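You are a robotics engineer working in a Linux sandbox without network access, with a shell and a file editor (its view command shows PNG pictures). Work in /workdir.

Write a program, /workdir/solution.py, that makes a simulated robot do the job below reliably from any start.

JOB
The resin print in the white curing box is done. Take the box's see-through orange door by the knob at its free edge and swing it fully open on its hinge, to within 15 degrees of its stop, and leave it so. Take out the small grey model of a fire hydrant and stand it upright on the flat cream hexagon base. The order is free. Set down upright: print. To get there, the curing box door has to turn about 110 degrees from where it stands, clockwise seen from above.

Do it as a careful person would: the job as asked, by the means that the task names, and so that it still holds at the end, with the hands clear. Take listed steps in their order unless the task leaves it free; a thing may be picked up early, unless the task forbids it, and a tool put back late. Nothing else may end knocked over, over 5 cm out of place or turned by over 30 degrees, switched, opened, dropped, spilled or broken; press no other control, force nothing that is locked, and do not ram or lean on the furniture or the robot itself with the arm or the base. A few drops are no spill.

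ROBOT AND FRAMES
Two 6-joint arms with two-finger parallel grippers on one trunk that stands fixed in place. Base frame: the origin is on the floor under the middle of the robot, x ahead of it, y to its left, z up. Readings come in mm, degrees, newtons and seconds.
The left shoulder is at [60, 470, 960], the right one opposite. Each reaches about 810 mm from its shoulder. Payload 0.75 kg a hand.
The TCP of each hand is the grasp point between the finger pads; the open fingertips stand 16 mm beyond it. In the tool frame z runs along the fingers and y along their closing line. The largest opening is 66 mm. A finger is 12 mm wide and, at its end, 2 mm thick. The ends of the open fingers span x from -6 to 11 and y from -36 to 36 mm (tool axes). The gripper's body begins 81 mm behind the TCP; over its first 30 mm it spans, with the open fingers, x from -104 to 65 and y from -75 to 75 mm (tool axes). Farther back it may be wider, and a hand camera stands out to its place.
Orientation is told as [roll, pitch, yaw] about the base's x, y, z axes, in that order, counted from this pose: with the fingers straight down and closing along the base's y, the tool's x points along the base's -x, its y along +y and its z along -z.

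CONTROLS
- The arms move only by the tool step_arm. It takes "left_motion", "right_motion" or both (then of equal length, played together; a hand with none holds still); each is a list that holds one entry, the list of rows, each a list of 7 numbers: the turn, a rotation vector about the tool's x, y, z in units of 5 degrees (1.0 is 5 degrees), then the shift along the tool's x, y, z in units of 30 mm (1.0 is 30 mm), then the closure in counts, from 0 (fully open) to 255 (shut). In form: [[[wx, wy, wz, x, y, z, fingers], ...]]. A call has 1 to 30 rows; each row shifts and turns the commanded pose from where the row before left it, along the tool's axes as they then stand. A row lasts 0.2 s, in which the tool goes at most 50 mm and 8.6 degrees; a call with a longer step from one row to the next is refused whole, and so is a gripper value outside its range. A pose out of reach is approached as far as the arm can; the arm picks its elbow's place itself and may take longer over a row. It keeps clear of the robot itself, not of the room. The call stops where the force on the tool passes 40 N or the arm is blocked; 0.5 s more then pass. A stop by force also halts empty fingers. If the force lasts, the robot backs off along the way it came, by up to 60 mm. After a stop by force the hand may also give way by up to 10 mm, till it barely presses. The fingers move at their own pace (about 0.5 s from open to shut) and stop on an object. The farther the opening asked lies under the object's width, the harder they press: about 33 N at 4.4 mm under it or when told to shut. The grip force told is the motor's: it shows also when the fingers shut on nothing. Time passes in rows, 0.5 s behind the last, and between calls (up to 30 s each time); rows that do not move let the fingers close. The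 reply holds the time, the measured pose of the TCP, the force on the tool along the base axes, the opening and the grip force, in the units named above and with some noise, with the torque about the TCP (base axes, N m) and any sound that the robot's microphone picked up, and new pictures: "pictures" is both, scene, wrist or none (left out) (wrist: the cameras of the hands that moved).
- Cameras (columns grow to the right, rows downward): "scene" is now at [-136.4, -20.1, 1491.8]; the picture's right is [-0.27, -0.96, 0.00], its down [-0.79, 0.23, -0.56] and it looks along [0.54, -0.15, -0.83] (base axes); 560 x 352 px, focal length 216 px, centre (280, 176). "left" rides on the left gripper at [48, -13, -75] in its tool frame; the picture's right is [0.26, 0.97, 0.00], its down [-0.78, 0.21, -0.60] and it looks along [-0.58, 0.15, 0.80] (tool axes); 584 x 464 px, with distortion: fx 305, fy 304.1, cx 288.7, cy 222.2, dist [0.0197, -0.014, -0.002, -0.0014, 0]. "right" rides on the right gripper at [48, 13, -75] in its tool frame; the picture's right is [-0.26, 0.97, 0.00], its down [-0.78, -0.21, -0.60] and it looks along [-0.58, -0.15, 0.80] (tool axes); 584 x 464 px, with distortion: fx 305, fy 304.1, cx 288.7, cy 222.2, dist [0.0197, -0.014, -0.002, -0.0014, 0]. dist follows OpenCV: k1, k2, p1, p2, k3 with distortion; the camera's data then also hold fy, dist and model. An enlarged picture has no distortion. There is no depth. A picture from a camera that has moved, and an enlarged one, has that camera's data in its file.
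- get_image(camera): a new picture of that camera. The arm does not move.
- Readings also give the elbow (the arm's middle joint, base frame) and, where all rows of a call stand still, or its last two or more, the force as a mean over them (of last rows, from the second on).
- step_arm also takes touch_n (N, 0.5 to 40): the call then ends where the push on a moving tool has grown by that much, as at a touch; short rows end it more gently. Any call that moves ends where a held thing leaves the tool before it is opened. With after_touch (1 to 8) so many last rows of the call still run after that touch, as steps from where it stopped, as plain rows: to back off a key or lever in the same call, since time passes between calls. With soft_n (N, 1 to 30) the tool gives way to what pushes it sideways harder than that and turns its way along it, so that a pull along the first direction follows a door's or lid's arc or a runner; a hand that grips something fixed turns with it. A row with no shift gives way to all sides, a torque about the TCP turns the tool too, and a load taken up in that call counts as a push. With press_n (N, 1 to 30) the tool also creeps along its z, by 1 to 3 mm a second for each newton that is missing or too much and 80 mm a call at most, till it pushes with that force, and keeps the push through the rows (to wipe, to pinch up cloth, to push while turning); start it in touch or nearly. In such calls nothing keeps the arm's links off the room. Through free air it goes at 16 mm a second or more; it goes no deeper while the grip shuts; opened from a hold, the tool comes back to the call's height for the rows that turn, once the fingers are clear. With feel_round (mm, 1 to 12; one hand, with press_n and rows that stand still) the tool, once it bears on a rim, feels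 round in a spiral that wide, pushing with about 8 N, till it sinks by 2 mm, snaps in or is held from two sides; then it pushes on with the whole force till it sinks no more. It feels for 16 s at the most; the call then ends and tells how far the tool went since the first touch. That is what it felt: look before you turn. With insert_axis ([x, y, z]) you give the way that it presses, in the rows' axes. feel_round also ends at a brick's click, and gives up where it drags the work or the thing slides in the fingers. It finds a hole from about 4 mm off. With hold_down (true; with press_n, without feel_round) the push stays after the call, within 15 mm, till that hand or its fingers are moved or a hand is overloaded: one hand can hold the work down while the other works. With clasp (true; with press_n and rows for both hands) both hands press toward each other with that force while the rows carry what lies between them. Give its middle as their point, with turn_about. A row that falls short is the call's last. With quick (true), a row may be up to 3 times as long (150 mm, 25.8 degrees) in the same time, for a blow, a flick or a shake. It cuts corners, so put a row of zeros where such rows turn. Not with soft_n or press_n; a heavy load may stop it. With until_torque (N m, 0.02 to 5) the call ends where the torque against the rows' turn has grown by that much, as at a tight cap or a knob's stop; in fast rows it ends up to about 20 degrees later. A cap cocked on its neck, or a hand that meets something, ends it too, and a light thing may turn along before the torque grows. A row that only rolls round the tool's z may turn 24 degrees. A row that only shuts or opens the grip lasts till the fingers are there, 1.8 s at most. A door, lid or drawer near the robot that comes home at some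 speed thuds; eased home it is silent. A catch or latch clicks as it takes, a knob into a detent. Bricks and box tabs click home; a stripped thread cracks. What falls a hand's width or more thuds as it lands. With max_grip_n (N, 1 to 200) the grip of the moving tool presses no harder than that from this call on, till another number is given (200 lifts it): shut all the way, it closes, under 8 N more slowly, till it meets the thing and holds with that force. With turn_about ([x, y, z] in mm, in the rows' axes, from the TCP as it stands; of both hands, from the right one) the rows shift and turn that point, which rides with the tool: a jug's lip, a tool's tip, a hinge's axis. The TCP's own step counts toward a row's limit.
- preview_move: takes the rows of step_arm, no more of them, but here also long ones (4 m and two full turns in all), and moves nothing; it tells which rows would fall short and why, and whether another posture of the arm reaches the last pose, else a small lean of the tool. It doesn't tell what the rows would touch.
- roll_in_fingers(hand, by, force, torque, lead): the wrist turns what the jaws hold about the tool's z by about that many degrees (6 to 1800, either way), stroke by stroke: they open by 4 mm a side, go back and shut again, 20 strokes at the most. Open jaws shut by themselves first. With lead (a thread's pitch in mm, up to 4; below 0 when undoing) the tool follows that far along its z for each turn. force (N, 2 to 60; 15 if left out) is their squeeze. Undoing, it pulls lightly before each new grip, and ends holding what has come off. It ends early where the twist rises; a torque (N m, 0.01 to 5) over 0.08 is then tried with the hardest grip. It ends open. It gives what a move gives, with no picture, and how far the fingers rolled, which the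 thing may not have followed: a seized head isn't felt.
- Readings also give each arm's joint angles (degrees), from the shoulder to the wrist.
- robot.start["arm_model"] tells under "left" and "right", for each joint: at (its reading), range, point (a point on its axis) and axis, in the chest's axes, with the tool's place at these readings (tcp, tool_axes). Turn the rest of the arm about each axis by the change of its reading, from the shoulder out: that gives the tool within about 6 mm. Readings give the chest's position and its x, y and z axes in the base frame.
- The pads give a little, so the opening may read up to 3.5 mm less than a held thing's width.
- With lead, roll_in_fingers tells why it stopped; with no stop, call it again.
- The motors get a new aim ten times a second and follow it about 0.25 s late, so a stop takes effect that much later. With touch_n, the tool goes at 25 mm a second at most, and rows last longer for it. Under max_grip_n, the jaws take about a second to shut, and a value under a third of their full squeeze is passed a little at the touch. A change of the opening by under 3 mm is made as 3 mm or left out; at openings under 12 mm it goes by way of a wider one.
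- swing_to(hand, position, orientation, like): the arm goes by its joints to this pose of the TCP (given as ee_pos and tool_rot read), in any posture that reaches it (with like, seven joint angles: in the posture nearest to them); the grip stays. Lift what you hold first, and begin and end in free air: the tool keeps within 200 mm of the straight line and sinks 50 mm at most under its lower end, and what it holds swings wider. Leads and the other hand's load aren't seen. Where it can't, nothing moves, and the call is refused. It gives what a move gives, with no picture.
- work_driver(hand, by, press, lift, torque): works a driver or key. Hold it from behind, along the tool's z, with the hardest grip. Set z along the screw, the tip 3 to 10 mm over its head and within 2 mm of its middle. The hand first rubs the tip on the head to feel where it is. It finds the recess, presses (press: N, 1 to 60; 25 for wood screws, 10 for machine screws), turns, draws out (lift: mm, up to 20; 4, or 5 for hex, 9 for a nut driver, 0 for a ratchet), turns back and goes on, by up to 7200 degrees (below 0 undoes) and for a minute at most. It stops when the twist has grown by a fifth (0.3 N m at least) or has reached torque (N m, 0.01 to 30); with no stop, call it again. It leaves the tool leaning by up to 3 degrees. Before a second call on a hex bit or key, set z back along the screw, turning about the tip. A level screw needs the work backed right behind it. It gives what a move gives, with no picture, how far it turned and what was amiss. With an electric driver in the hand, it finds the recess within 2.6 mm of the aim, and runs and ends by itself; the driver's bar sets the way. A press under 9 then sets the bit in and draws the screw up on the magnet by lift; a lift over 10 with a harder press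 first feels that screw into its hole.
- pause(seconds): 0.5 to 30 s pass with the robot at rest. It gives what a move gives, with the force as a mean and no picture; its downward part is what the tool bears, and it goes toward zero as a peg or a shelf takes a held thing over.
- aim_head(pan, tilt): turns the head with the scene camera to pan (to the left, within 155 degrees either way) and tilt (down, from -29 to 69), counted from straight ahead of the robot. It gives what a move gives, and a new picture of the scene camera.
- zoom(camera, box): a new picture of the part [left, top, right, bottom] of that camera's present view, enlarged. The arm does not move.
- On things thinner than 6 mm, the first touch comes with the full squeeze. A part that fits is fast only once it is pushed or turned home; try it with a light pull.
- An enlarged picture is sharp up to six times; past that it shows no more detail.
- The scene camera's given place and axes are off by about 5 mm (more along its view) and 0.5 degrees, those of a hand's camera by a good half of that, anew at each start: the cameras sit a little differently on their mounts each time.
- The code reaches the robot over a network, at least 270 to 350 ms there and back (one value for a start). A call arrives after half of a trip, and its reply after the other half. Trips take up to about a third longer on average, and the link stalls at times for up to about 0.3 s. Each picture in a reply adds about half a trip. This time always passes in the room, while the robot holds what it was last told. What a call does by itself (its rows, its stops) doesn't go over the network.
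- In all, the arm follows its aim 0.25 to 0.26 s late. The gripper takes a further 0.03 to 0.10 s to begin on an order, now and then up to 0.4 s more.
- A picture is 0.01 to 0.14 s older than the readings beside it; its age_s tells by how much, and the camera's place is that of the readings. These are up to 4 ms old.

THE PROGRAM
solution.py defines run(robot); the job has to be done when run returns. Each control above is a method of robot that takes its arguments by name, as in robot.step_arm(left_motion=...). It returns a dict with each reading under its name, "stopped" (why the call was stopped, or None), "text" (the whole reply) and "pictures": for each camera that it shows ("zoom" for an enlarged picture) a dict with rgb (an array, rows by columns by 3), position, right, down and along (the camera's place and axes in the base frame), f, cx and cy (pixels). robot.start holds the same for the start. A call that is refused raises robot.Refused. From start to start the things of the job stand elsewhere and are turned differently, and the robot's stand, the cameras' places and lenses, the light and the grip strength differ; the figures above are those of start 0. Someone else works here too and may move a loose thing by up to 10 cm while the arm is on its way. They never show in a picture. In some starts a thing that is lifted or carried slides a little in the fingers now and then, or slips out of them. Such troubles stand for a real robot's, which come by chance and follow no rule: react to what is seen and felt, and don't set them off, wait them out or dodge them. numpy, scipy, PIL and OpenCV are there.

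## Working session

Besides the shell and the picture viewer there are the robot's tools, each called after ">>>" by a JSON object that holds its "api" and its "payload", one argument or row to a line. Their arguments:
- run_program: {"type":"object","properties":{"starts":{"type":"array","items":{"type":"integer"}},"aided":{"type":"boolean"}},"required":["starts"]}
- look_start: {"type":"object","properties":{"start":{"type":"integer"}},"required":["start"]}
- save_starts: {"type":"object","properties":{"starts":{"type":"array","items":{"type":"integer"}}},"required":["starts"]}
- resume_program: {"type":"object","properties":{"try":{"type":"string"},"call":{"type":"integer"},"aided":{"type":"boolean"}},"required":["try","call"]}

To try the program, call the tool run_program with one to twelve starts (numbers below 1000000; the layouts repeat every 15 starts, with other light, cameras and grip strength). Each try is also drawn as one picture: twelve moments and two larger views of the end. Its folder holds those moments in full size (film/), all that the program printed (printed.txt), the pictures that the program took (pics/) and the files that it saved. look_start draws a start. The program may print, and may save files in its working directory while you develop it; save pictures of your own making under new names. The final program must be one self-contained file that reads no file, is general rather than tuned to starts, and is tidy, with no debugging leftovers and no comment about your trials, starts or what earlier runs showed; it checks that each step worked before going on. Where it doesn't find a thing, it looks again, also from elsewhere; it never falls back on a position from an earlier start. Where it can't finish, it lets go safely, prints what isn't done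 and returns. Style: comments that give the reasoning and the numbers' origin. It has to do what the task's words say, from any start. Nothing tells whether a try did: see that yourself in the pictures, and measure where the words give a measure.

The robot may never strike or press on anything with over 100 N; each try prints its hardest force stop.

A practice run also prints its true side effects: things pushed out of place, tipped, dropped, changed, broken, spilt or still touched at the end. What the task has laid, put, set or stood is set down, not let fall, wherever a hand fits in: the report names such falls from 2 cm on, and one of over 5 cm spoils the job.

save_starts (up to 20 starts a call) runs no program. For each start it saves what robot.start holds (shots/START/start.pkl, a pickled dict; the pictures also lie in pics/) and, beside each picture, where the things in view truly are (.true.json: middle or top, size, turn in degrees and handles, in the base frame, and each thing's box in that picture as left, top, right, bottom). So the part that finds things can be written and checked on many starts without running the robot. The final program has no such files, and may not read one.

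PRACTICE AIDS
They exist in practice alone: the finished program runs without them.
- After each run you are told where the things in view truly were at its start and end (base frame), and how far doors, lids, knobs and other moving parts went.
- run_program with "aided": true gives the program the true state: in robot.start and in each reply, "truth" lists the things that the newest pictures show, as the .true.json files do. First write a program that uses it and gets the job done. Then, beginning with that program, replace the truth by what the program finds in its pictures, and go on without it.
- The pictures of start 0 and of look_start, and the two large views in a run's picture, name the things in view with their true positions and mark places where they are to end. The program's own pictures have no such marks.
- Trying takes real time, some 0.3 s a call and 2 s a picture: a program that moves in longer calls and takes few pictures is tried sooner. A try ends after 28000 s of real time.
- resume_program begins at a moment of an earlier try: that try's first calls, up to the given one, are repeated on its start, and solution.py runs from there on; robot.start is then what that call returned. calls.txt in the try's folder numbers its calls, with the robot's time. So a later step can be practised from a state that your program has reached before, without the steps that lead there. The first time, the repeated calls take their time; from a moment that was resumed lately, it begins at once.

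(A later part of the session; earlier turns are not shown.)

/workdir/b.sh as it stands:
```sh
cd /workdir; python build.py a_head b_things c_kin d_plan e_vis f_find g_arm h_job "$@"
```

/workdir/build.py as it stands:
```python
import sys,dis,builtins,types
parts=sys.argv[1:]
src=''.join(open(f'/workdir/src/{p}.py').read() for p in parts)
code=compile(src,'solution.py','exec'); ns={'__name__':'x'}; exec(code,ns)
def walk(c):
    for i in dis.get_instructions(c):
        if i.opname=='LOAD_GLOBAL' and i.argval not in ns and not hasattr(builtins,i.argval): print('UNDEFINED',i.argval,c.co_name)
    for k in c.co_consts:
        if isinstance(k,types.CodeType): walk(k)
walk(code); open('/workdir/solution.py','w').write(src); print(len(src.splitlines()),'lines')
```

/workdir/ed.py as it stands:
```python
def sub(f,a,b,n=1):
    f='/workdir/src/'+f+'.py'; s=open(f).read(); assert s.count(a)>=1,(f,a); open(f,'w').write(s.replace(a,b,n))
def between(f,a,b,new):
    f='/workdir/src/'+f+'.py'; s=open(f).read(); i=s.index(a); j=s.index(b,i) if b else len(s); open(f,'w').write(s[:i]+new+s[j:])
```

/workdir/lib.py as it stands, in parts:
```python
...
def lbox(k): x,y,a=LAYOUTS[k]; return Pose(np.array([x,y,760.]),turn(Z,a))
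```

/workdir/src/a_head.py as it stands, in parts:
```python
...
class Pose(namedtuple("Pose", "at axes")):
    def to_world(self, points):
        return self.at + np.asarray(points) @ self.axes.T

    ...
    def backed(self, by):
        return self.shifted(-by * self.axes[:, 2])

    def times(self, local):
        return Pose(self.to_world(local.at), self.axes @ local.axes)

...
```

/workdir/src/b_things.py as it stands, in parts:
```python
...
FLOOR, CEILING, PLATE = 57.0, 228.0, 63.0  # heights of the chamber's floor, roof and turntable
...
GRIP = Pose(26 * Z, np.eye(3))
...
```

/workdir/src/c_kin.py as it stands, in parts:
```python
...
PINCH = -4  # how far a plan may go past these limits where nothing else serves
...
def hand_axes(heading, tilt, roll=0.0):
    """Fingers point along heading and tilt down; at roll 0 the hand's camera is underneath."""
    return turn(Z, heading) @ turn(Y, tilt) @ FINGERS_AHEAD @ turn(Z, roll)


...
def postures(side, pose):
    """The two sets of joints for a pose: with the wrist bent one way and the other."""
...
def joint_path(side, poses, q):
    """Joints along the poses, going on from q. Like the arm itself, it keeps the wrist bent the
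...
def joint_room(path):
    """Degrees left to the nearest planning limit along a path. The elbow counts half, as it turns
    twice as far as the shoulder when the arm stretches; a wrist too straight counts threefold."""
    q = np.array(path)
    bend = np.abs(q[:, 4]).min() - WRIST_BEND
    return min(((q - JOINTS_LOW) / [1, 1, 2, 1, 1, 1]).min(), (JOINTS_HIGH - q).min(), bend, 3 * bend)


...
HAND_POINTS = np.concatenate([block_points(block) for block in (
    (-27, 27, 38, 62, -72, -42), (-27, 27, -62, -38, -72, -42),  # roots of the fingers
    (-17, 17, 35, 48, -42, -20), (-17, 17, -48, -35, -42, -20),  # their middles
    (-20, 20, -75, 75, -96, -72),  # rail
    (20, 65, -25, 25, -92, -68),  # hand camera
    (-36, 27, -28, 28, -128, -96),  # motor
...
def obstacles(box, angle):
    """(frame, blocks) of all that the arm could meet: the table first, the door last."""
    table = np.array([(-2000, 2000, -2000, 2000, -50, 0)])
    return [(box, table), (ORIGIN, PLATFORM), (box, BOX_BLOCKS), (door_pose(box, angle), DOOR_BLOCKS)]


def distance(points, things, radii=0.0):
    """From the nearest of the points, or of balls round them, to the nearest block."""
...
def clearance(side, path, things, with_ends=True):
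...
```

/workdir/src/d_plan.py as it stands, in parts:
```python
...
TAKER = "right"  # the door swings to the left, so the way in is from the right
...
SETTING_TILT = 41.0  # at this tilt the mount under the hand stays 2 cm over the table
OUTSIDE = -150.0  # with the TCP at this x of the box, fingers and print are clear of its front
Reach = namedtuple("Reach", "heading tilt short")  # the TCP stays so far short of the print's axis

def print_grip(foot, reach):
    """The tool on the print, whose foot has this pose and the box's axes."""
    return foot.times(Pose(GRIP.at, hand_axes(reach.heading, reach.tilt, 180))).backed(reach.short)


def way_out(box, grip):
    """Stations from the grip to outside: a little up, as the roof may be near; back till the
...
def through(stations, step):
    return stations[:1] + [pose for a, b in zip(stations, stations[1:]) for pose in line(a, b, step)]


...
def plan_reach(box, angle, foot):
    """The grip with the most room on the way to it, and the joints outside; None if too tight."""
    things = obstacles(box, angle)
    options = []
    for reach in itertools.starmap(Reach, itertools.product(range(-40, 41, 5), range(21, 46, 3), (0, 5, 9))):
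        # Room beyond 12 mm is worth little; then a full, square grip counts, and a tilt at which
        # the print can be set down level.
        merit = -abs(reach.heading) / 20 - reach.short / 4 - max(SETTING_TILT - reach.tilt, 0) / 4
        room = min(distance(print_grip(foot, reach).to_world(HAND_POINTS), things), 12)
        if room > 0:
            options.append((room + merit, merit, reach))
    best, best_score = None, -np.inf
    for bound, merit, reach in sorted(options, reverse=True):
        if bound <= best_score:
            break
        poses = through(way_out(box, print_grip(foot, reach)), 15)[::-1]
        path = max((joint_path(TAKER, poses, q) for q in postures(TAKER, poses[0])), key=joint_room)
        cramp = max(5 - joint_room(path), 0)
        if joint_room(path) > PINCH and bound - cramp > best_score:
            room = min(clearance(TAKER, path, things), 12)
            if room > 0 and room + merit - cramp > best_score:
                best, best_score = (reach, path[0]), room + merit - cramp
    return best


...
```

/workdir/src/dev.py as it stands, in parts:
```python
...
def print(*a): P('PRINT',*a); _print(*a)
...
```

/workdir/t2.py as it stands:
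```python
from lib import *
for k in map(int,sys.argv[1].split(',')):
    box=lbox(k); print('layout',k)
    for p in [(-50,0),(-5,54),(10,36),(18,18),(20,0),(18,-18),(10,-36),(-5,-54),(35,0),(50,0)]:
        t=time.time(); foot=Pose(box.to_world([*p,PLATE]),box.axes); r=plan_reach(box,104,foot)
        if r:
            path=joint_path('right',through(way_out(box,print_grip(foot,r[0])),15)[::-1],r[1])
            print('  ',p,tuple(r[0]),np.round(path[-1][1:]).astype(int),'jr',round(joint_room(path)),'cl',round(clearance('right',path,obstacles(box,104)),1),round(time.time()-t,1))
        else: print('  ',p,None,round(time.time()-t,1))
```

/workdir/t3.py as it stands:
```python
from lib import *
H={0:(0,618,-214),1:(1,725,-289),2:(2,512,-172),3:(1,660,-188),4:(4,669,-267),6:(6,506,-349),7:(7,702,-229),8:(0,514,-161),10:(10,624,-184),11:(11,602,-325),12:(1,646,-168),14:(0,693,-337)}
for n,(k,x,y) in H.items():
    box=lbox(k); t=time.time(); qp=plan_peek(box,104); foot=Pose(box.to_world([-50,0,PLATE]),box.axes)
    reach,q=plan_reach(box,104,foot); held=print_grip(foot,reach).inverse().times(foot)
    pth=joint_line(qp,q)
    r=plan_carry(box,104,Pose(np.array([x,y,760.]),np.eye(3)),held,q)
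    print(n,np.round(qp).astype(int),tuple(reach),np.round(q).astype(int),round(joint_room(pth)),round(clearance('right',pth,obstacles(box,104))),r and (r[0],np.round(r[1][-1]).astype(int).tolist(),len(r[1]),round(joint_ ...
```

```bash
cd /workdir && python - <<'E'
from ed import *
sub('d_plan',"    for reach in itertools.starmap(Reach, itertools.product(range(-40, 41, 5), range(21, 46, 3), (0, 5, 9))):",
"    headings = sorted({*range(-40, 41, 5), -13, -8, -3, 3, 8, 13})\n    for reach in itertools.starmap(Reach, itertools.product(headings, range(18, 46, 3), (0, 5, 9, 12))):")
E
python t2.py 7,11,0
```

```text
layout 7
   (-50, 0) (5, 42, 9) [ 53  58  17  23 158] jr 3 cl 12.4 0.8
   (-5, 54) None 0.6
   (10, 36) (15, 21, 12) [66 44 84 18 90] jr -2 cl 2.0 0.9
   (18, 18) (5, 24, 12) [ 67  41  45  10 133] jr -3 cl 5.3 1.3
   (20, 0) None 1.4
   (18, -18) (-13, 24, 12) [  68   38  -54   15 -121] jr -4 cl 4.1 1.1
   (10, -36) None 0.8
   (-5, -54) None 0.6
   (35, 0) None 1.0
   (50, 0) None 0.9
layout 11
   (-50, 0) (0, 45, 5) [  53   57  -46   47 -106] jr 10 cl 14.0 0.6
   (-5, 54) (30, 30, 12) [  55   61  -67   13 -107] jr 7 cl 0.9 0.8
   (10, 36) (25, 33, 5) [  58   54  -50   20 -122] jr 6 cl 4.8 1.1
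   (18, 18) (10, 36, 12) [  60   46  -51   37 -113] jr 4 cl 6.4 2.1
   (20, 0) (-3, 33, 12) [  65   39  -58   49 -101] jr -1 cl 9.4 2.2
   (18, -18) (-3, 39, 5) [  63   40  -49   49 -109] jr 1 cl 0.5 1.4
   (10, -36) None 0.7
   (-5, -54) None 0.6
   (35, 0) (3, 33, 12) [  64   41  -56   42 -106] jr 0 cl 3.1 1.5
   (50, 0) None 1.0
layout 0
   (-50, 0) (-5, 30, 0) [  44   84 -132   11  -43] jr 5 cl 12.6 0.6
   (-5, 54) (35, 36, 12) [ 56  54  56  36 106] jr 8 cl 2.9 0.7
   (10, 36) (25, 33, 5) [ 57  54  58  26 109] jr 7 cl 4.8 1.1
   (18, 18) (15, 36, 5) [ 57  52  36  21 137] jr 6 cl 3.4 1.8
   (20, 0) (-5, 33, 0) [  58   54  -34   14 -142] jr 2 cl 6.7 1.4
   (18, -18) (-13, 33, 5) [  57   55  -51   19 -120] jr 7 cl 7.4 1.4
   (10, -36) (-25, 33, 5) [  58   53  -60   30 -106] jr 6 cl 4.5 1.1
   (-5, -54) (-35, 36, 12) [  57   52  -56   40 -103] jr 7 cl 2.9 0.7
   (35, 0) (-5, 33, 9) [  59   50  -29   16 -147] jr 2 cl 4.5 1.5
   (50, 0) None 1.1
```

```bash
cd /workdir && python - <<'E'
from ed import *
sub('c_kin',"twice as far as the shoulder when the arm stretches; a wrist too straight counts threefold.","twice as far as the shoulder when the arm stretches; a wrist too straight counts more.")
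sub('c_kin',"bend, 3 * bend)","bend, 1.5 * bend)")
E
python t2.py 7; python t3.py; grep -h "TRUE.*small\|TRUE.*hydr\|TRUE.*grey" runs/01[3-8]*/dev.txt | grep "tilt 0" | cut -c1-120 | sort | uniq -c | sort -rn | head -5; grep -h "TRUE" runs/018_start3/dev.txt | head
```

```text
layout 7
   (-50, 0) (5, 42, 9) [ 53  58  17  23 158] jr 3 cl 12.4 0.7
   (-5, 54) None 0.6
   (10, 36) (15, 21, 12) [66 44 84 18 90] jr -2 cl 2.0 0.8
   (18, 18) (5, 24, 12) [ 67  41  45  10 133] jr -3 cl 5.3 1.2
   (20, 0) None 1.3
   (18, -18) (-13, 24, 12) [  68   38  -54   15 -121] jr -4 cl 4.1 1.0
   (10, -36) None 0.7
   (-5, -54) None 0.6
   (35, 0) None 0.9
   (50, 0) None 0.9
0 [  56    7  118 -100   24  -66] (-5, 30, 0) [  51   30  111 -156   22  -17] 9 42 (5, [38, 29, 113, -103, 25, -53], 17, 9) 1.3
1 [ 31   8 117  96  26  68] (5, 30, 9) [ 41  29 111 157  22  17] 8 41 (35, [4, 37, 95, 82, 23, 77], 23, 8) 1.2
2 [ 74  30  83 -68  67 -76] (0, 45, 5) [ 65  44  72 -52  55 -87] 17 37 (20, [45, 18, 132, -124, 21, -36], 14, 15) 1.2
3 [ 31   8 117  96  26  68] (5, 30, 9) [ 41  29 111 157  22  17] 8 41 (50, [11, 35, 98, 81, 29, 72], 19, 8) 1.2
4 [ 64   9 115 -92  30 -69] (-3, 45, 5) [  56   29  101  -59   12 -111] 6 38 (5, [27, 29, 109, -94, 15, -70], 18, 4) 1.1
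6 [ 70  13 109 -74  60 -67] (0, 45, 5) [ 60  30  99 -62  44 -76] 31 37 (-25, [47, 19, 129, -75, 44, -46], 17, 32) 1.2
7 [ 33  15 106  90  25  76] (5, 42, 9) [ 41  35  91  45   9 130] 3 38 (50, [5, 40, 89, 70, 34, 80], 18, 1) 1.2
8 [  56    7  118 -100   24  -66] (-5, 30, 0) [  51   30  111 -156   22  -17] 9 42 (20, [46, 21, 130, -129, 25, -30], 15, 9) 1.3
10 [ 61  17 104 -87  28 -77] (-3, 42, 0) [  55   36   90  -55   12 -117] 6 39 (15, [35, 29, 113, -118, 17, -47], 16, 4) 1.1
11 [ 66  24  92 -72  59 -75] (0, 45, 5) [ 58  41  79 -54  47 -89] 20 37 (-10, [33, 23, 121, -91, 29, -55], 20, 22) 1.1
12 [ 31   8 117  96  26  68] (5, 30, 9) [ 41  29 111 157  22  17] 8 41 (55, [11, 36, 97, 78, 32, 72], 18, 8) 1.2
14 [  56    7  118 -100   24  -66] (-5, 30, 0) [  51   30  111 -156   22  -17] 9 42 (-5, [22, 32, 106, -101, 21, -60], 23, 9) 1.2
      3    TRUE hydrant prin [543.0, -20.0, 851.0] [-49.5   1.4  91. ] tilt 0 yaw 45.0
      2    TRUE hydrant prin [543.0, -21.0, 851.0] [-50.2   1.6  91. ] tilt 0 yaw 46.0
      1    TRUE hydrant prin [724.0, -295.0, 802.0] [-116. -321.   42.] tilt 0 yaw 30.0
      1    TRUE hydrant prin [692.0, -342.0, 802.0] [-171.8 -381.1   42. ] tilt 0 yaw 2.0
      1    TRUE hydrant prin [668.0, -255.0, 802.0] [-126.6 -352.8   42. ] tilt 0 yaw -1.0
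   TRUE curing box [580.0, 14.0, 877.0] [  0.   0. 117.] tilt 0 yaw 45.0
   TRUE hydrant prin [543.0, -20.0, 851.0] [-49.5   1.4  91. ] tilt 0 yaw 45.0
   TRUE hydrant prin [570.0, -15.0, 851.0] [-26.9 -14.1  91. ] tilt 0 yaw 45.0
   TRUE hydrant prin [609.0, -8.0, 851.0] [  5.7 -36.8  91. ] tilt 0 yaw 44.0
   TRUE hydrant prin [607.0, -6.0, 852.0] [  5.7 -33.9  92. ] tilt 3 yaw 49.0
   TRUE hydrant prin [609.0, -7.0, 861.0] [  6.4 -36.1 101. ] tilt 3 yaw 48.0
   TRUE hydrant prin [608.0, -5.0, 858.0] [  7.1 -33.9  98. ] tilt 3 yaw 48.0
   TRUE hydrant prin [501.0, -97.0, 865.0] [-133.6  -23.3  105. ] tilt 3 yaw 49.0
   TRUE hydrant prin [572.0, -215.0, 832.0] [-166.9 -157.    72. ] tilt 3 yaw 46.0
   TRUE hydrant prin [656.0, -191.0, 824.0] [ -90.5 -199.4   64. ] tilt 4 yaw 45.0
```

```bash
cd /workdir && for r in runs/01[3-8]*; do echo "$r $(grep -h 'TRUE hydr' $r/dev.txt | grep -E ' 91\. *\] tilt 0' | sed -E 's/.*\] (\[[^]]*\]).*/\1/' | tr '\n' ' ')"; done; cat > t9.py <<'E'
from lib import *
box=lbox(7); things=obstacles(box,104)
for p in [(20,0),(10,-36)]:
  for h in (26,32,38):
    foot=Pose(box.to_world([*p,PLATE+h-26]),box.axes); out=[]
    for reach in itertools.starmap(Reach,itertools.product(range(-30,16,2),range(12,34,3),(9,12))):
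        poses=through(way_out(box,print_grip(foot,reach)),15)[::-1]
        path=max((joint_path(TAKER,poses,q) for q in postures(TAKER,poses[0])),key=joint_room)
        if joint_room(path)>-7: out.append((round(joint_room(path),1),round(clearance(TAKER,path,things),1),tuple(reach),np.round(path[-1][1:]).astype(int).tolist(),round(np.abs(np.array(path)[:,4]).min())))
    print(p,h)
    for o in sorted([o for o in out if o[1]>0],reverse=True)[:5]: print('   ',*o)
E
python t9.py
```

```text
runs/013_start0 
runs/013_start1 
runs/013_start2 
runs/013_start7 
runs/014_start6 
runs/015_start7 
runs/016_start1 
runs/016_start22 
runs/016_start7 
runs/017_start1 [-49.5   1.4  91. ] 
runs/017_start3 [-49.5   1.4  91. ] 
runs/017_start4 [-50.2   2.1  91. ] 
runs/017_start5 [-50.2   1.6  91. ] [ -2.4 -14.8  91. ] 
runs/017_start7 [-50.2   2.1  91. ] 
runs/017_start8 [-49.5   2.8  91. ] 
runs/018_start10 [-50.2   1.6  91. ] 
runs/018_start11 [-50.    2.1  91. ] [-50.9  -5.9  91. ] 
runs/018_start12 [-50.2   3.   91. ] 
runs/018_start14 [-49.5   1.4  91. ] [-49.5  -2.8  91. ] 
runs/018_start3 [-49.5   1.4  91. ] [-26.9 -14.1  91. ] [  5.7 -36.8  91. ] 
runs/018_start4 [-49.5   2.8  91. ] 
runs/018_start5 [-50.2   1.6  91. ] [12.7 -4.5 91. ] 
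runs/018_start7 [-49.5   2.8  91. ] [13.4 -3.5 91. ] [ 13.4 -10.6  91. ] [ 12.7 -11.3  91. ] 
runs/018_start8 [-50.2   2.1  91. ] [-50.2  -4.9  91. ] 
runs/018_start9 [-49.4   3.7  91. ] [-48.8   0.1  91. ] 
(20, 0) 26
    -4.1 4.2 (-6, 27, 12) [68, 36, -20, 14, -158] 5
    -4.6 4.2 (-6, 24, 12) [67, 39, -34, 9, -144] 5
    -4.7 4.2 (-6, 24, 9) [68, 37, -31, 10, -148] 5
    -4.8 0.1 (-8, 24, 9) [69, 36, -40, 12, -137] 8
    -5.5 4.3 (-6, 27, 9) [69, 33, -19, 15, -159] 4
(20, 0) 32
    -3.4 4.2 (-6, 27, 12) [67, 36, -20, 15, -159] 4
    -4.1 0.1 (-8, 24, 9) [68, 37, -38, 12, -139] 8
    -4.3 4.2 (-6, 24, 12) [67, 40, -32, 9, -146] 5
    -4.3 4.2 (-6, 24, 9) [68, 37, -29, 10, -149] 5
    -4.8 4.3 (-6, 27, 9) [69, 33, -18, 16, -160] 4
(20, 0) 38
    -2.8 4.2 (-6, 27, 12) [67, 36, -19, 15, -159] 4
    -2.8 0.3 (2, 27, 12) [67, 36, 18, 15, 160] 4
    -3.1 0.3 (4, 27, 12) [67, 35, 25, 16, 152] 6
    -3.5 0.1 (-8, 24, 9) [67, 37, -37, 12, -140] 7
    -3.6 0.3 (6, 27, 12) [68, 34, 31, 18, 145] 8
(10, -36) 26
    -4.2 0.8 (-22, 21, 12) [68, 40, -78, 22, -94] 22
    -4.5 2.2 (-22, 24, 12) [68, 37, -65, 23, -107] 22
    -5.4 1.5 (-22, 27, 12) [69, 33, -53, 26, -120] 21
    -5.7 0.1 (-22, 24, 9) [70, 35, -62, 24, -110] 22
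    -5.7 0.1 (-24, 24, 12) [70, 34, -64, 26, -108] 24
(10, -36) 32
    -3.4 0.8 (-22, 21, 12) [67, 40, -77, 22, -96] 22
    -3.8 2.2 (-22, 24, 12) [68, 37, -64, 24, -109] 22
    -4.7 3.2 (-22, 27, 12) [69, 33, -52, 26, -121] 21
    -5.0 2.9 (-24, 24, 12) [69, 35, -63, 26, -109] 24
    -5.0 1.2 (-22, 24, 9) [69, 35, -61, 24, -111] 22
(10, -36) 38
    -1.8 0.6 (-20, 21, 12) [66, 42, -77, 20, -96] 20
    -2.2 0.2 (-20, 24, 12) [66, 39, -63, 21, -110] 20
    -2.8 2.7 (-22, 21, 12) [67, 40, -76, 22, -97] 22
    -3.0 0.2 (-20, 27, 12) [67, 36, -50, 24, -123] 19
    -3.2 3.7 (-22, 24, 12) [67, 37, -63, 24, -110] 22
```

```bash
cd /workdir && python - <<'E'
from ed import *
sub('d_plan','Reach = namedtuple("Reach", "heading tilt short")  # the TCP stays so far short of the print\'s axis',
'''# The TCP may stay short of the print's axis, and rise from the nozzles to the flange, for reach.
Reach = namedtuple("Reach", "heading tilt short rise")
HEADINGS = sorted({*range(-40, 41, 5), *range(-22, 23, 5)[:4], *range(7, 23, 5)})''')
sub('d_plan','''    return foot.times(Pose(GRIP.at, hand_axes(reach.heading, reach.tilt, 180))).backed(reach.short)''',
'''    axes = hand_axes(reach.heading, reach.tilt, 180)
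    return foot.times(Pose(GRIP.at + reach.rise * Z, axes)).backed(reach.short)''')
sub('d_plan',"    headings = sorted({*range(-40, 41, 5), -13, -8, -3, 3, 8, 13})\n    for reach in itertools.starmap(Reach, itertools.product(headings, range(18, 46, 3), (0, 5, 9, 12))):",
"    for numbers in itertools.product(range(-39, 40, 3), range(21, 46, 3), (0, 5, 9, 12), (0, 12)):\n        reach = Reach(*numbers)")
sub('d_plan','''HEADINGS = sorted({*range(-40, 41, 5), *range(-22, 23, 5)[:4], *range(7, 23, 5)})''','')
sub('d_plan','merit = -abs(reach.heading) / 20 - reach.short / 4 - max(SETTING_TILT - reach.tilt, 0) / 4',
'merit = -(abs(reach.heading) / 20 + reach.short ** 2 / 25 + reach.rise\n                  + max(SETTING_TILT - reach.tilt, 0) / 4)')
E
python t2.py 7,11,1; python t3.py
```

```text
layout 7
   (-50, 0) (6, 45, 9, 0) [ 54  53  15  29 160] jr 5 cl 11.5 1.1
   (-5, 54) (27, 21, 12, 0) [66 43 81 31 87] jr -2 cl 1.3 1.2
   (10, 36) (15, 21, 9, 0) [67 42 81 18 92] jr -3 cl 1.3 1.7
   (18, 18) (6, 24, 9, 0) [ 68  38  45  11 132] jr -4 cl 6.3 1.7
   (20, 0) (-6, 24, 9, 12) [  67   37  -28   11 -150] jr -4 cl 4.2 2.2
   (18, -18) (-12, 24, 12, 0) [  68   38  -53   13 -123] jr -4 cl 5.0 1.9
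   (10, -36) (-21, 24, 12, 0) [  68   38  -65   22 -108] jr -4 cl 0.5 1.7
   (-5, -54) None 1.3
   (35, 0) None 1.8
   (50, 0) None 1.7
layout 11
   (-50, 0) (0, 45, 5, 0) [  53   57  -46   47 -106] jr 10 cl 14.0 1.1
   (-5, 54) (33, 33, 9, 0) [  56   58  -39   13 -136] jr 4 cl 1.3 1.3
   (10, 36) (21, 33, 5, 0) [  59   52  -53   24 -116] jr 5 cl 5.2 1.9
   (18, 18) (15, 36, 5, 0) [  60   48  -48   31 -119] jr 4 cl 3.5 2.7
   (20, 0) (-3, 33, 5, 0) [  67   35  -57   50 -103] jr -3 cl 8.7 2.5
   (18, -18) (-3, 39, 5, 0) [  63   40  -49   49 -109] jr 1 cl 0.5 1.9
   (10, -36) None 1.7
   (-5, -54) None 1.3
   (35, 0) (6, 33, 5, 0) [  64   42  -56   38 -108] jr 0 cl 1.8 2.0
   (50, 0) (6, 30, 9, 12) [  65   39  -58   38 -108] jr -1 cl 1.5 2.2
layout 1
   (-50, 0) (6, 45, 9, 0) [ 43  74  23  19 150] jr 3 cl 11.5 1.3
   (-5, 54) (36, 33, 9, 0) [58 52 62 41 97] jr 6 cl 1.9 1.4
   (10, 36) (21, 33, 5, 0) [ 57  55  59  26 109] jr 7 cl 5.2 1.9
   (18, 18) (9, 33, 0, 0) [ 58  54  42  16 132] jr 5 cl 5.0 2.3
   (20, 0) (6, 36, 0, 0) [ 59  50  26  19 149] jr 2 cl 0.4 2.8
   (18, -18) (-12, 33, 0, 0) [  58   54  -39   15 -136] jr 4 cl 5.9 1.9
   (10, -36) (-24, 36, 0, 0) [  59   49  -46   28 -122] jr 5 cl 2.2 2.0
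   (-5, -54) (-39, 33, 5, 0) [ 60  50 -61  40 -99] jr 4 cl 0.4 1.4
   (35, 0) (6, 33, 5, 0) [ 61  47  30  17 145] jr 2 cl 1.8 2.2
   (50, 0) None 2.6
0 [  56    7  118 -100   24  -66] (-6, 45, 5, 0) [  50   28  103  -58    9 -115] 3 38 (15, [31, 25, 117, -118, 13, -50], 13, 2) 1.7
1 [ 31   8 117  96  26  68] (6, 45, 9, 0) [ 41  27 103  53   9 120] 3 37 (50, [-2, 43, 80, 58, 41, 88], 21, 1) 1.7
2 [ 74  30  83 -68  67 -76] (0, 45, 5, 0) [ 65  44  72 -52  55 -87] 17 37 (20, [45, 18, 132, -124, 21, -36], 14, 15) 1.7
3 [ 31   8 117  96  26  68] (6, 45, 9, 0) [ 41  27 103  53   9 120] 3 37 (50, [11, 35, 97, 71, 28, 82], 15, 1) 1.7
4 [ 64   9 115 -92  30 -69] (-3, 45, 5, 0) [  56   29  101  -59   12 -111] 6 38 (5, [27, 29, 109, -94, 15, -70], 18, 4) 1.6
6 [ 70  13 109 -74  60 -67] (0, 45, 5, 0) [ 60  30  99 -62  44 -76] 31 37 (-25, [47, 19, 129, -75, 44, -46], 17, 32) 1.7
7 [ 33  15 106  90  25  76] (6, 45, 9, 0) [ 41  35  89  31  14 143] 8 37 (50, [5, 40, 87, 62, 34, 88], 18, 4) 1.6
8 [  56    7  118 -100   24  -66] (-6, 45, 5, 0) [  50   28  103  -58    9 -115] 3 38 (25, [42, 18, 132, -137, 18, -29], 11, 2) 1.8
10 [ 61  17 104 -87  28 -77] (-3, 45, 5, 0) [  55   36   87  -37   15 -135] 9 38 (10, [38, 29, 110, -90, 19, -69], 15, 6) 1.8
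11 [ 66  24  92 -72  59 -75] (0, 45, 5, 0) [ 58  41  79 -54  47 -89] 20 37 (-10, [33, 23, 121, -91, 29, -55], 20, 22) 1.8
12 [ 31   8 117  96  26  68] (6, 45, 9, 0) [ 41  27 103  53   9 120] 3 37 (50, [14, 33, 100, 74, 26, 81], 14, 1) 1.8
14 [  56    7  118 -100   24  -66] (-6, 45, 5, 0) [  50   28  103  -58    9 -115] 3 38 (0, [19, 30, 108, -95, 14, -71], 19, 2) 1.8
```

```bash
cd /workdir && python - <<'E'
from ed import *
between('d_plan','def plan_reach','def within_reach','''def plan_reach(box, angle, foot):
    """The grip with the most room on the way to it, and the joints outside; None if too tight."""
    def worth(room):  # the first 5 mm are about the hand's error; beyond 12 there is no gain
        return min(room, 12) + min(room, 5)

    things = obstacles(box, angle)
    options = []
    for numbers in itertools.product(range(-39, 40, 3), range(21, 46, 3), (0, 5, 9, 12), (0, 12)):
        # Best is a full, square grip at a tilt at which the print can be set down level.
        reach = Reach(*numbers)
        merit = -(abs(reach.heading) / 20 + reach.short ** 2 / 25 + reach.rise
                  + max(SETTING_TILT - reach.tilt, 0) / 4)
        room = distance(print_grip(foot, reach).to_world(HAND_POINTS), things)
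        if room > 0:
            options.append((worth(room) + merit, merit, reach))
    best, best_score = None, -np.inf
    for bound, merit, reach in sorted(options, reverse=True):
        if bound <= best_score:
            break
        poses = through(way_out(box, print_grip(foot, reach)), 15)[::-1]
        path = max((joint_path(TAKER, poses, q) for q in postures(TAKER, poses[0])), key=joint_room)
        cramp = max(5 - joint_room(path), 0)
        if joint_room(path) > PINCH and bound - cramp > best_score:
            room = clearance(TAKER, path, things)
            if room > 0 and worth(room) + merit - cramp > best_score:
                best, best_score = (reach, path[0]), worth(room) + merit - cramp
    return best


''')
E
python t2.py 1,0; sh b.sh dev
```

```text
layout 1
   (-50, 0) (6, 45, 9, 0) [ 43  74  23  19 150] jr 3 cl 11.5 1.7
   (-5, 54) (36, 33, 12, 0) [58 53 63 41 97] jr 6 cl 3.4 1.7
   (10, 36) (21, 33, 5, 0) [ 57  55  59  26 109] jr 7 cl 5.2 2.3
   (18, 18) (9, 33, 0, 0) [ 58  54  42  16 132] jr 5 cl 5.0 2.7
   (20, 0) (-6, 33, 0, 0) [  58   54  -22   12 -156] jr -3 cl 4.7 3.3
   (18, -18) (-12, 33, 0, 0) [  58   54  -39   15 -136] jr 4 cl 5.9 2.4
   (10, -36) (-24, 36, 0, 0) [  59   49  -46   28 -122] jr 5 cl 2.2 2.7
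   (-5, -54) (-36, 36, 12, 0) [  57   53  -56   37 -106] jr 7 cl 2.5 1.8
   (35, 0) (6, 33, 5, 0) [ 61  47  30  17 145] jr 2 cl 1.8 3.1
   (50, 0) None 3.3
layout 0
   (-50, 0) (-6, 45, 5, 0) [  44   74  -23   19 -151] jr 3 cl 11.5 1.5
   (-5, 54) (39, 33, 9, 0) [59 51 62 40 98] jr 5 cl 2.6 1.6
   (10, 36) (21, 33, 5, 0) [ 56  57  57  21 113] jr 8 cl 5.2 2.5
   (18, 18) (15, 36, 5, 0) [ 57  52  36  21 137] jr 6 cl 3.4 3.3
   (20, 0) (-3, 33, 0, 0) [  58   55  -26   12 -151] jr 0 cl 8.5 2.2
   (18, -18) (-12, 33, 0, 0) [  58   54  -48   18 -124] jr 6 cl 5.9 2.4
   (10, -36) (-24, 36, 0, 0) [  60   48  -50   32 -117] jr 4 cl 2.8 2.6
   (-5, -54) (-33, 33, 9, 0) [ 57  55 -64  37 -97] jr 7 cl 1.3 1.9
   (35, 0) (-6, 33, 9, 0) [  59   50  -32   17 -144] jr 3 cl 3.9 2.7
   (50, 0) None 3.1
1229 lines
```

>>> {"api": "run_program", "payload": {
  "starts": [5,8,7,4,0,1],
  "aided": true
}}

```text
start 5: the program ran to its end; ended at 165 s after 78 calls; force stops 0; side effects: none; picture: runs/019_start5/film.png
truly, at the start (base frame, mm): curing box door middle [509.0, -63.0, 906.0], turned to 0.0 degrees (shut 0.0, open 110.0); bare hexagon base middle [624.0, -200.0, 767.0], turned 117.0 degrees; curing box middle [580.0, 14.0, 877.0], turned 45.0 degrees
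truly, at the end (base frame, mm): curing box door middle [346.0, -42.0, 906.0], turned to 106.6 degrees (shut 0.0, open 110.0); hydrant print middle [628.0, -206.0, 802.0], turned 49.0 degrees; bare hexagon base middle [624.0, -200.0, 767.0], turned 117.0 degrees
truly, parts that move: curing box door turns from 0 (shut) to 110 (open) degrees: 0 at the start, 0 to 106.6 on the way, 106.6 at the end; start key slides from 0 (shut) to 2 (open) mm: -0 at the start, -0 to -0 on the way, -0 at the end; shaker switch turns from -9 (shut) to 9 (open) degrees: -9 at the start, -9 to -9 on the way, -9 at the end; shaker cup slides from 0 (shut) to 4 (open) mm: -0 at the start, -0 to -0 on the way, -0 at the end; turntable switch turns from -9 (shut) to 9 (open) degrees: -9 at the start, -9 to -9 on the way, -9 at the end; curing plate turns from 0 (shut) to 360 (open) degrees: -0.1 at the start, -0.2 to 0.9 on the way, 0.9 at the end
The door is open, and the print stands on the base.

start 8: the program ran to its end; ended at 174 s after 81 calls; force stops 0; side effects: none; picture: runs/019_start8/film.png
truly, at the start (base frame, mm): curing box door middle [473.0, -27.0, 906.0], turned to 0.0 degrees (shut 0.0, open 110.0); bare hexagon base middle [514.0, -161.0, 767.0], turned 22.0 degrees; curing box middle [544.0, 49.0, 877.0], turned 45.0 degrees
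truly, at the end (base frame, mm): curing box door middle [309.0, -3.0, 906.0], turned to 107.1 degrees (shut 0.0, open 110.0); hydrant print middle [513.0, -157.0, 802.0], turned 28.0 degrees; bare hexagon base middle [514.0, -161.0, 767.0], turned 22.0 degrees
truly, parts that move: curing box door turns from 0 (shut) to 110 (open) degrees: 0 at the start, 0 to 107.1 on the way, 107.1 at the end; start key slides from 0 (shut) to 2 (open) mm: -0 at the start, -0 to -0 on the way, -0 at the end; shaker switch turns from -9 (shut) to 9 (open) degrees: -9 at the start, -9 to -9 on the way, -9 at the end; shaker cup slides from 0 (shut) to 4 (open) mm: -0 at the start, -0 to -0 on the way, -0 at the end; turntable switch turns from -9 (shut) to 9 (open) degrees: -9 at the start, -9 to -9 on the way, -9 at the end; curing plate turns from 0 (shut) to 360 (open) degrees: 0.1 at the start, -0.1 to 1.5 on the way, 1.5 at the end
The door is open, and the print stands on the base.

start 7: the program ran to its end; ended at 172 s after 80 calls; force stops 0; side effects: none; picture: runs/019_start7/film.png
truly, at the start (base frame, mm): curing box door middle [544.0, -27.0, 906.0], turned to 0.0 degrees (shut 0.0, open 110.0); bare hexagon base middle [702.0, -229.0, 767.0], turned -72.0 degrees; curing box middle [615.0, 49.0, 877.0], turned 45.0 degrees; start key middle [587.0, -64.0, 793.0], slid to -0.0 (shut 0.0, open 2.0)
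truly, at the end (base frame, mm): curing box door middle [381.0, -3.0, 906.0], turned to 106.7 degrees (shut 0.0, open 110.0); hydrant print middle [689.0, -219.0, 802.0], turned 37.0 degrees; bare hexagon base middle [702.0, -229.0, 767.0], turned -72.0 degrees
truly, parts that move: curing box door turns from 0 (shut) to 110 (open) degrees: 0 at the start, 0 to 106.7 on the way, 106.7 at the end; start key slides from 0 (shut) to 2 (open) mm: -0 at the start, -0 to -0 on the way, -0 at the end; shaker switch turns from -9 (shut) to 9 (open) degrees: -9 at the start, -9 to -9 on the way, -9 at the end; shaker cup slides from 0 (shut) to 4 (open) mm: -0 at the start, -0 to -0 on the way, -0 at the end; turntable switch turns from -9 (shut) to 9 (open) degrees: -9 at the start, -9 to -9 on the way, -9 at the end; curing plate turns from 0 (shut) to 360 (open) degrees: -0 at the start, -0.1 to 0.5 on the way, 0.5 at the end
The door is open, and the print stands on the base.

start 4: the program ran to its end; ended at 182 s after 82 calls; force stops 0; side effects: none; picture: runs/019_start4/film.png
truly, at the start (base frame, mm): curing box door middle [438.0, 8.0, 906.0], turned to 0.0 degrees (shut 0.0, open 110.0); bare hexagon base middle [669.0, -267.0, 767.0], turned -21.0 degrees; curing box middle [509.0, 84.0, 877.0], turned 45.0 degrees; start key middle [481.0, -29.0, 793.0], slid to -0.0 (shut 0.0, open 2.0)
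truly, at the end (base frame, mm): curing box door middle [274.0, 32.0, 906.0], turned to 107.0 degrees (shut 0.0, open 110.0); hydrant print middle [667.0, -253.0, 802.0], turned -3.0 degrees; bare hexagon base middle [669.0, -267.0, 767.0], turned -21.0 degrees
truly, parts that move: curing box door turns from 0 (shut) to 110 (open) degrees: 0 at the start, 0 to 107 on the way, 107 at the end; start key slides from 0 (shut) to 2 (open) mm: -0 at the start, -0 to -0 on the way, -0 at the end; shaker switch turns from -9 (shut) to 9 (open) degrees: -9 at the start, -9 to -9 on the way, -9 at the end; shaker cup slides from 0 (shut) to 4 (open) mm: -0 at the start, -0 to -0 on the way, -0 at the end; turntable switch turns from -9 (shut) to 9 (open) degrees: -9 at the start, -9 to -9 on the way, -9 at the end; curing plate turns from 0 (shut) to 360 (open) degrees: 0 at the start, -0.5 to 0.5 on the way, -0.4 at the end
The door is open, and the print stands on the base.

start 0: the program ran to its end; ended at 189 s after 90 calls; force stops 0; side effects: none; picture: runs/019_start0/film.png
truly, at the start (base frame, mm): curing box door middle [473.0, -27.0, 906.0], turned to 0.0 degrees (shut 0.0, open 110.0); bare hexagon base middle [618.0, -214.0, 767.0], turned -30.0 degrees; curing box middle [544.0, 49.0, 877.0], turned 45.0 degrees
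truly, at the end (base frame, mm): curing box door middle [312.0, -7.0, 906.0], turned to 105.4 degrees (shut 0.0, open 110.0); hydrant print middle [614.0, -206.0, 802.0], turned 15.0 degrees; bare hexagon base middle [618.0, -214.0, 767.0], turned -30.0 degrees
truly, parts that move: curing box door turns from 0 (shut) to 110 (open) degrees: 0 at the start, 0 to 105.5 on the way, 105.4 at the end; start key slides from 0 (shut) to 2 (open) mm: -0 at the start, -0 to -0 on the way, -0 at the end; shaker switch turns from -9 (shut) to 9 (open) degrees: -9 at the start, -9 to -9 on the way, -9 at the end; shaker cup slides from 0 (shut) to 4 (open) mm: -0 at the start, -0 to -0 on the way, -0 at the end; turntable switch turns from -9 (shut) to 9 (open) degrees: -9 at the start, -9 to -9 on the way, -9 at the end; curing plate turns from 0 (shut) to 360 (open) degrees: -0.7 at the start, -3.1 to -0 on the way, -3.1 at the end; turntable platter turns from 0 (shut) to 360 (open) degrees: -0 at the start, -0 to -0 on the way, -0 at the end
The print is not where it stood; backing out to look again.
The door is open, and the print stands on the base.

start 1: the program ran to its end; ended at 179 s after 87 calls; force stops 0; side effects: none; picture: runs/019_start1/film.png
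truly, at the start (base frame, mm): curing box door middle [509.0, -63.0, 906.0], turned to 0.0 degrees (shut 0.0, open 110.0); bare hexagon base middle [725.0, -289.0, 767.0], turned -119.0 degrees; curing box middle [580.0, 14.0, 877.0], turned 45.0 degrees
truly, at the end (base frame, mm): curing box door middle [345.0, -39.0, 906.0], turned to 107.1 degrees (shut 0.0, open 110.0); hydrant print middle [506.0, -90.0, 788.0], turned 42.0 degrees; bare hexagon base middle [725.0, -289.0, 767.0], turned -119.0 degrees; start key middle [551.0, -100.0, 793.0], slid to -0.0 (shut 0.0, open 2.0); curing box middle [579.0, 14.0, 877.0], turned 45.0 degrees; curing plate middle [579.0, 14.0, 821.0], turned to 1.3 degrees (shut 0.0, open 360.0); rough round base middle [781.0, -60.0, 764.0], turned 45.0 degrees
truly, parts that move: curing box door turns from 0 (shut) to 110 (open) degrees: 0 at the start, 0 to 107.1 on the way, 107.1 at the end; start key slides from 0 (shut) to 2 (open) mm: -0 at the start, -0 to -0 on the way, -0 at the end; shaker switch turns from -9 (shut) to 9 (open) degrees: -9 at the start, -9 to -9 on the way, -9 at the end; shaker cup slides from 0 (shut) to 4 (open) mm: -0 at the start, -0 to -0 on the way, -0 at the end; turntable switch turns from -9 (shut) to 9 (open) degrees: -9 at the start, -9 to -9 on the way, -9 at the end; curing plate turns from 0 (shut) to 360 (open) degrees: 0 at the start, -0.1 to 1.6 on the way, 1.3 at the end
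Trouble: the right arm stopped in row 15 (right hand): the held thing left the tool; the commanded pose is now the measured one.
Trouble: the print is not to be seen in the box.
Trouble: the print is not to be seen in the box.
```

```bash
cd /workdir && grep -n "" runs/019_start1/dev.txt | sed -n '45,200p' | cut -c1-200; ls runs/019_start1 runs/019_start1/film
```

```text
45:  r #47 t=113.4 [474.8 -97.2 868.1] err [1.6 0.9 1.2] [0.  0.2 0.4] F [-11  -9   7] q [ 40  27 104  48   7 131] op 65.6
46:[15] find_chamber [0.55, 0.55, 0.35] [588.    1.3 766.1] moved [0.8 2.2 2.2] [ 0.2 -0.5 -0.3]
47:[15] find_print [0.19, 0.15, 0.11] None
48:  r #49 t=116.5 [502.3 -68.9 868.2] err [-1.3  0.1  0.1] [-0.1  0.1  0.3] F [-13 -10   3] q [ 41  32  93  25  10 155] op 65.6
49:[16] find_chamber [0.62, 0.62, 0.62] [584.4   6.4 766.8] moved [-3.6  5.1  0.8] [ 0.9 -0.1  0.7]
50:[16] find_print [0.87, 0.25, 0.24] [548.6 -30.3 829.6] moved [ 0.5  0.4 -0.2] [ 0.1 -0.   0. ]
51:  r #51 t=119.2 [526.  -56.5 867.3] err [ 0.3 -0.5 -0.1] [-0.1  0.1 -0.1] F [-16 -11   4] q [ 40  36  86  26  13 153] op 65.6
52:[17] find_chamber [0.65, 0.65, 0.65] [584.4   8.4 767.9] moved [-0.1  2.   1.1] [ 0.3 -0.4 -0.3]
53:[17] find_print [0.8, 0.34, 0.28] [548.2 -28.3 830.1] moved [ 0.3  0.2 -0.2] [0.1 0.3 0. ]
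54:  r #53 t=122.1 [544.9 -32.8 858.2] err [-1.3 -0.2 -1.2] [ 0.   0.4 -0.1] F [-16 -15   3] q [ 40  42  77  20  15 161] op 65.6
55:[18] find_chamber [0.59, 0.59, 0.58] [581.2   9.8 767.5] moved [-3.1  1.3 -0.4] [0.1 1.2 0.4]
56:[18] find_print [0.87, 0.31, 0.3] [546.5 -26.7 829.3] moved [-0.1  0.5 -1.1] [ 0.4 -0.9 -0. ]
57:  r #55 t=124.3 [544.2 -30.2 859.5] err [-0.9  0.8  0.8] [0.4 0.  0.2] F [-18 -13   4] q [ 40  43  76  23  17 158] op 65.6
58:[19] find_chamber [0.59, 0.59, 0.57] [581.    9.7 767.4] moved [-0.3 -0.1 -0.2] [-0.1  0.2  0. ]
59:[19] find_print [0.85, 0.32, 0.25] [546.1 -26.9 829.2] moved [-0.3 -0.2 -0.1] [ 0.3 -0.7 -0. ]
60:   TRUE hydrant prin [545.0, -22.0, 851.0] [-49.5  -1.4  91. ] tilt 0 yaw 45.0
61:[20] find_held [0.73, 0.5, 0.44] [548.5 -28.4 828.8] moved [ 2.4 -1.6 -0.4] [ 0.  -0.4 -2.6]
62:  r #59 t=130.6 [545.7 -30.7 860.1] err [-0.2 -0.3 -3.7] [-0.2  0.1 -0. ] F [ 0  2 -6] q [ 40  43  75  21  18 160] op 33.8
63:   TRUE hydrant prin [544.0, -23.0, 852.0] [-50.9  -1.4  92. ] tilt 1 yaw 45.0
64:  r #60 t=131.8 [545.  -30.7 860.5] err [-0.9 -0.3 -3.3] [-0.1  0.6 -0. ] F [ -1   2 -10] q [ 40  43  75  22  18 159] op 33.8
65:   TRUE hydrant prin [545.0, -22.0, 856.0] [-49.5  -1.4  96. ] tilt 0 yaw 45.0
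66:  r #61 t=133.1 [545.6 -30.4 864.2] err [-0.3  0.   0.4] [0.1 0.1 0. ] F [ 9  6 -8] q [ 40  42  75  22  18 159] op 33.8
67:   TRUE hydrant prin [506.0, -90.0, 788.0] [-125.2  -21.9   28. ] tilt 0 yaw 42.0
68:   STOPPED step_arm stopped in row 15 (right hand): the held thing left the tool; the commanded pose is now the measured one
69:  r #62 t=137.2 [468.  -89.  868.7] err [-0.3  1.7  0.3] [ 0.1 -0.  -0. ] F [-1  1  1] q [ 41  27 104  59   7 121] op 0.0
70:PRINT Trouble: the right arm stopped in row 15 (right hand): the held thing left the tool; the commanded pose is now the measured one.
71:  r #66 t=141.2 [467.8 -90.8 867.4] err [-0.7  0.2 -1.4] [-0.3  0.1  0.1] F [ 8  5 -6] q [ 41  26 104  54   7 127] op 66.0
72:  r #67 t=147.7 [ 479.8 -443.6 1239.9] err [ 3.   2.6 -6.1] [-0.4  1.   0.4] F [12  0  7] q [  0 -26 113  34  12 145] op 66.0
73:[23] refind_box [0.82, 0.36, 0.28] [575.9   6.5 760.7] moved [-0.3 -0.1  0.3] [ 0.  0. -0.]
74:[23] find_door [0.62, 0.61, 0.61] 108.88145281751508
75:[24] find_base [0.88, 0.88] [ 725.1 -299.9  758.5] moved [ 155.1 -219.9   -2.2] up [0. 0.]
76:[25] find_base [0.76, 0.76] [ 716.4 -296.2  766. ] moved [-8.7  3.7  7.5] up [0. 0.]
77:[26] find_print [0.17, 0.17, 0.16] None
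78:  r #74 t=160.6 [ 436.4 -146.8  980.9] err [-2.2 -0.8 -4.8] [-0.7  0.6  0.1] F [1 0 4] q [ 30   7 119  95  27  68] op 66.0
79:[27] find_chamber [0.75, 0.75, 0.75] [587.1  -2.  763.9] moved [11.1 -8.5  3.2] [ 1.8  2.3 -4.1]
80:[27] find_print [0.33, 0.31, 0.3] None
81:PRINT Trouble: the print is not to be seen in the box.
82:  r #78 t=168.1 [ 456.4 -378.7 1286.2] err [-0.6  0.3 -0.2] [-0.6 -0.1 -0. ] F [14  3  9] q [  0 -26 113  94  27  68] op 66.0
83:[30] refind_box [0.82, 0.37, 0.28] [575.9   6.5 760.7] moved [-0.1 -0.   0. ] [0. 0. 0.]
84:[30] find_door [0.63, 0.62, 0.61] 108.83279103034896
85:[31] find_base [0.9, 0.88] [ 725.1 -299.8  758.5] moved [ 155.1 -219.8   -2.2] up [0. 0.]
86:[32] find_base [0.76, 0.76] [ 716.3 -296.2  766.1] moved [-8.7  3.7  7.6] up [0. 0.]
87:[33] find_print [0.19, 0.17, 0.16] None
88:  r #84 t=176.4 [ 436.9 -144.5  983.3] err [-1.7  1.6 -2.4] [-0.1  0.2  0.1] F [0 0 4] q [ 30   7 119  96  27  67] op 66.0
89:[34] find_chamber [0.74, 0.74, 0.74] [586.8  -1.7 763.6] moved [10.9 -8.2  2.9] [ 1.8  2.4 -4. ]
90:[34] find_print [0.28, 0.27, 0.26] None
91:PRINT Trouble: the print is not to be seen in the box.
runs/019_start1:
calls.txt
dev.txt
film
film.png
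log.pkl
pics
printed.txt
solution.py

runs/019_start1/film:
00_0s.png
01_10s.png
02_27s.png
03_41s.png
04_60s.png
05_72s.png
06_90s.png
07_105s.png
08_127s.png
09_148s.png
10_168s.png
11_179s.png
```

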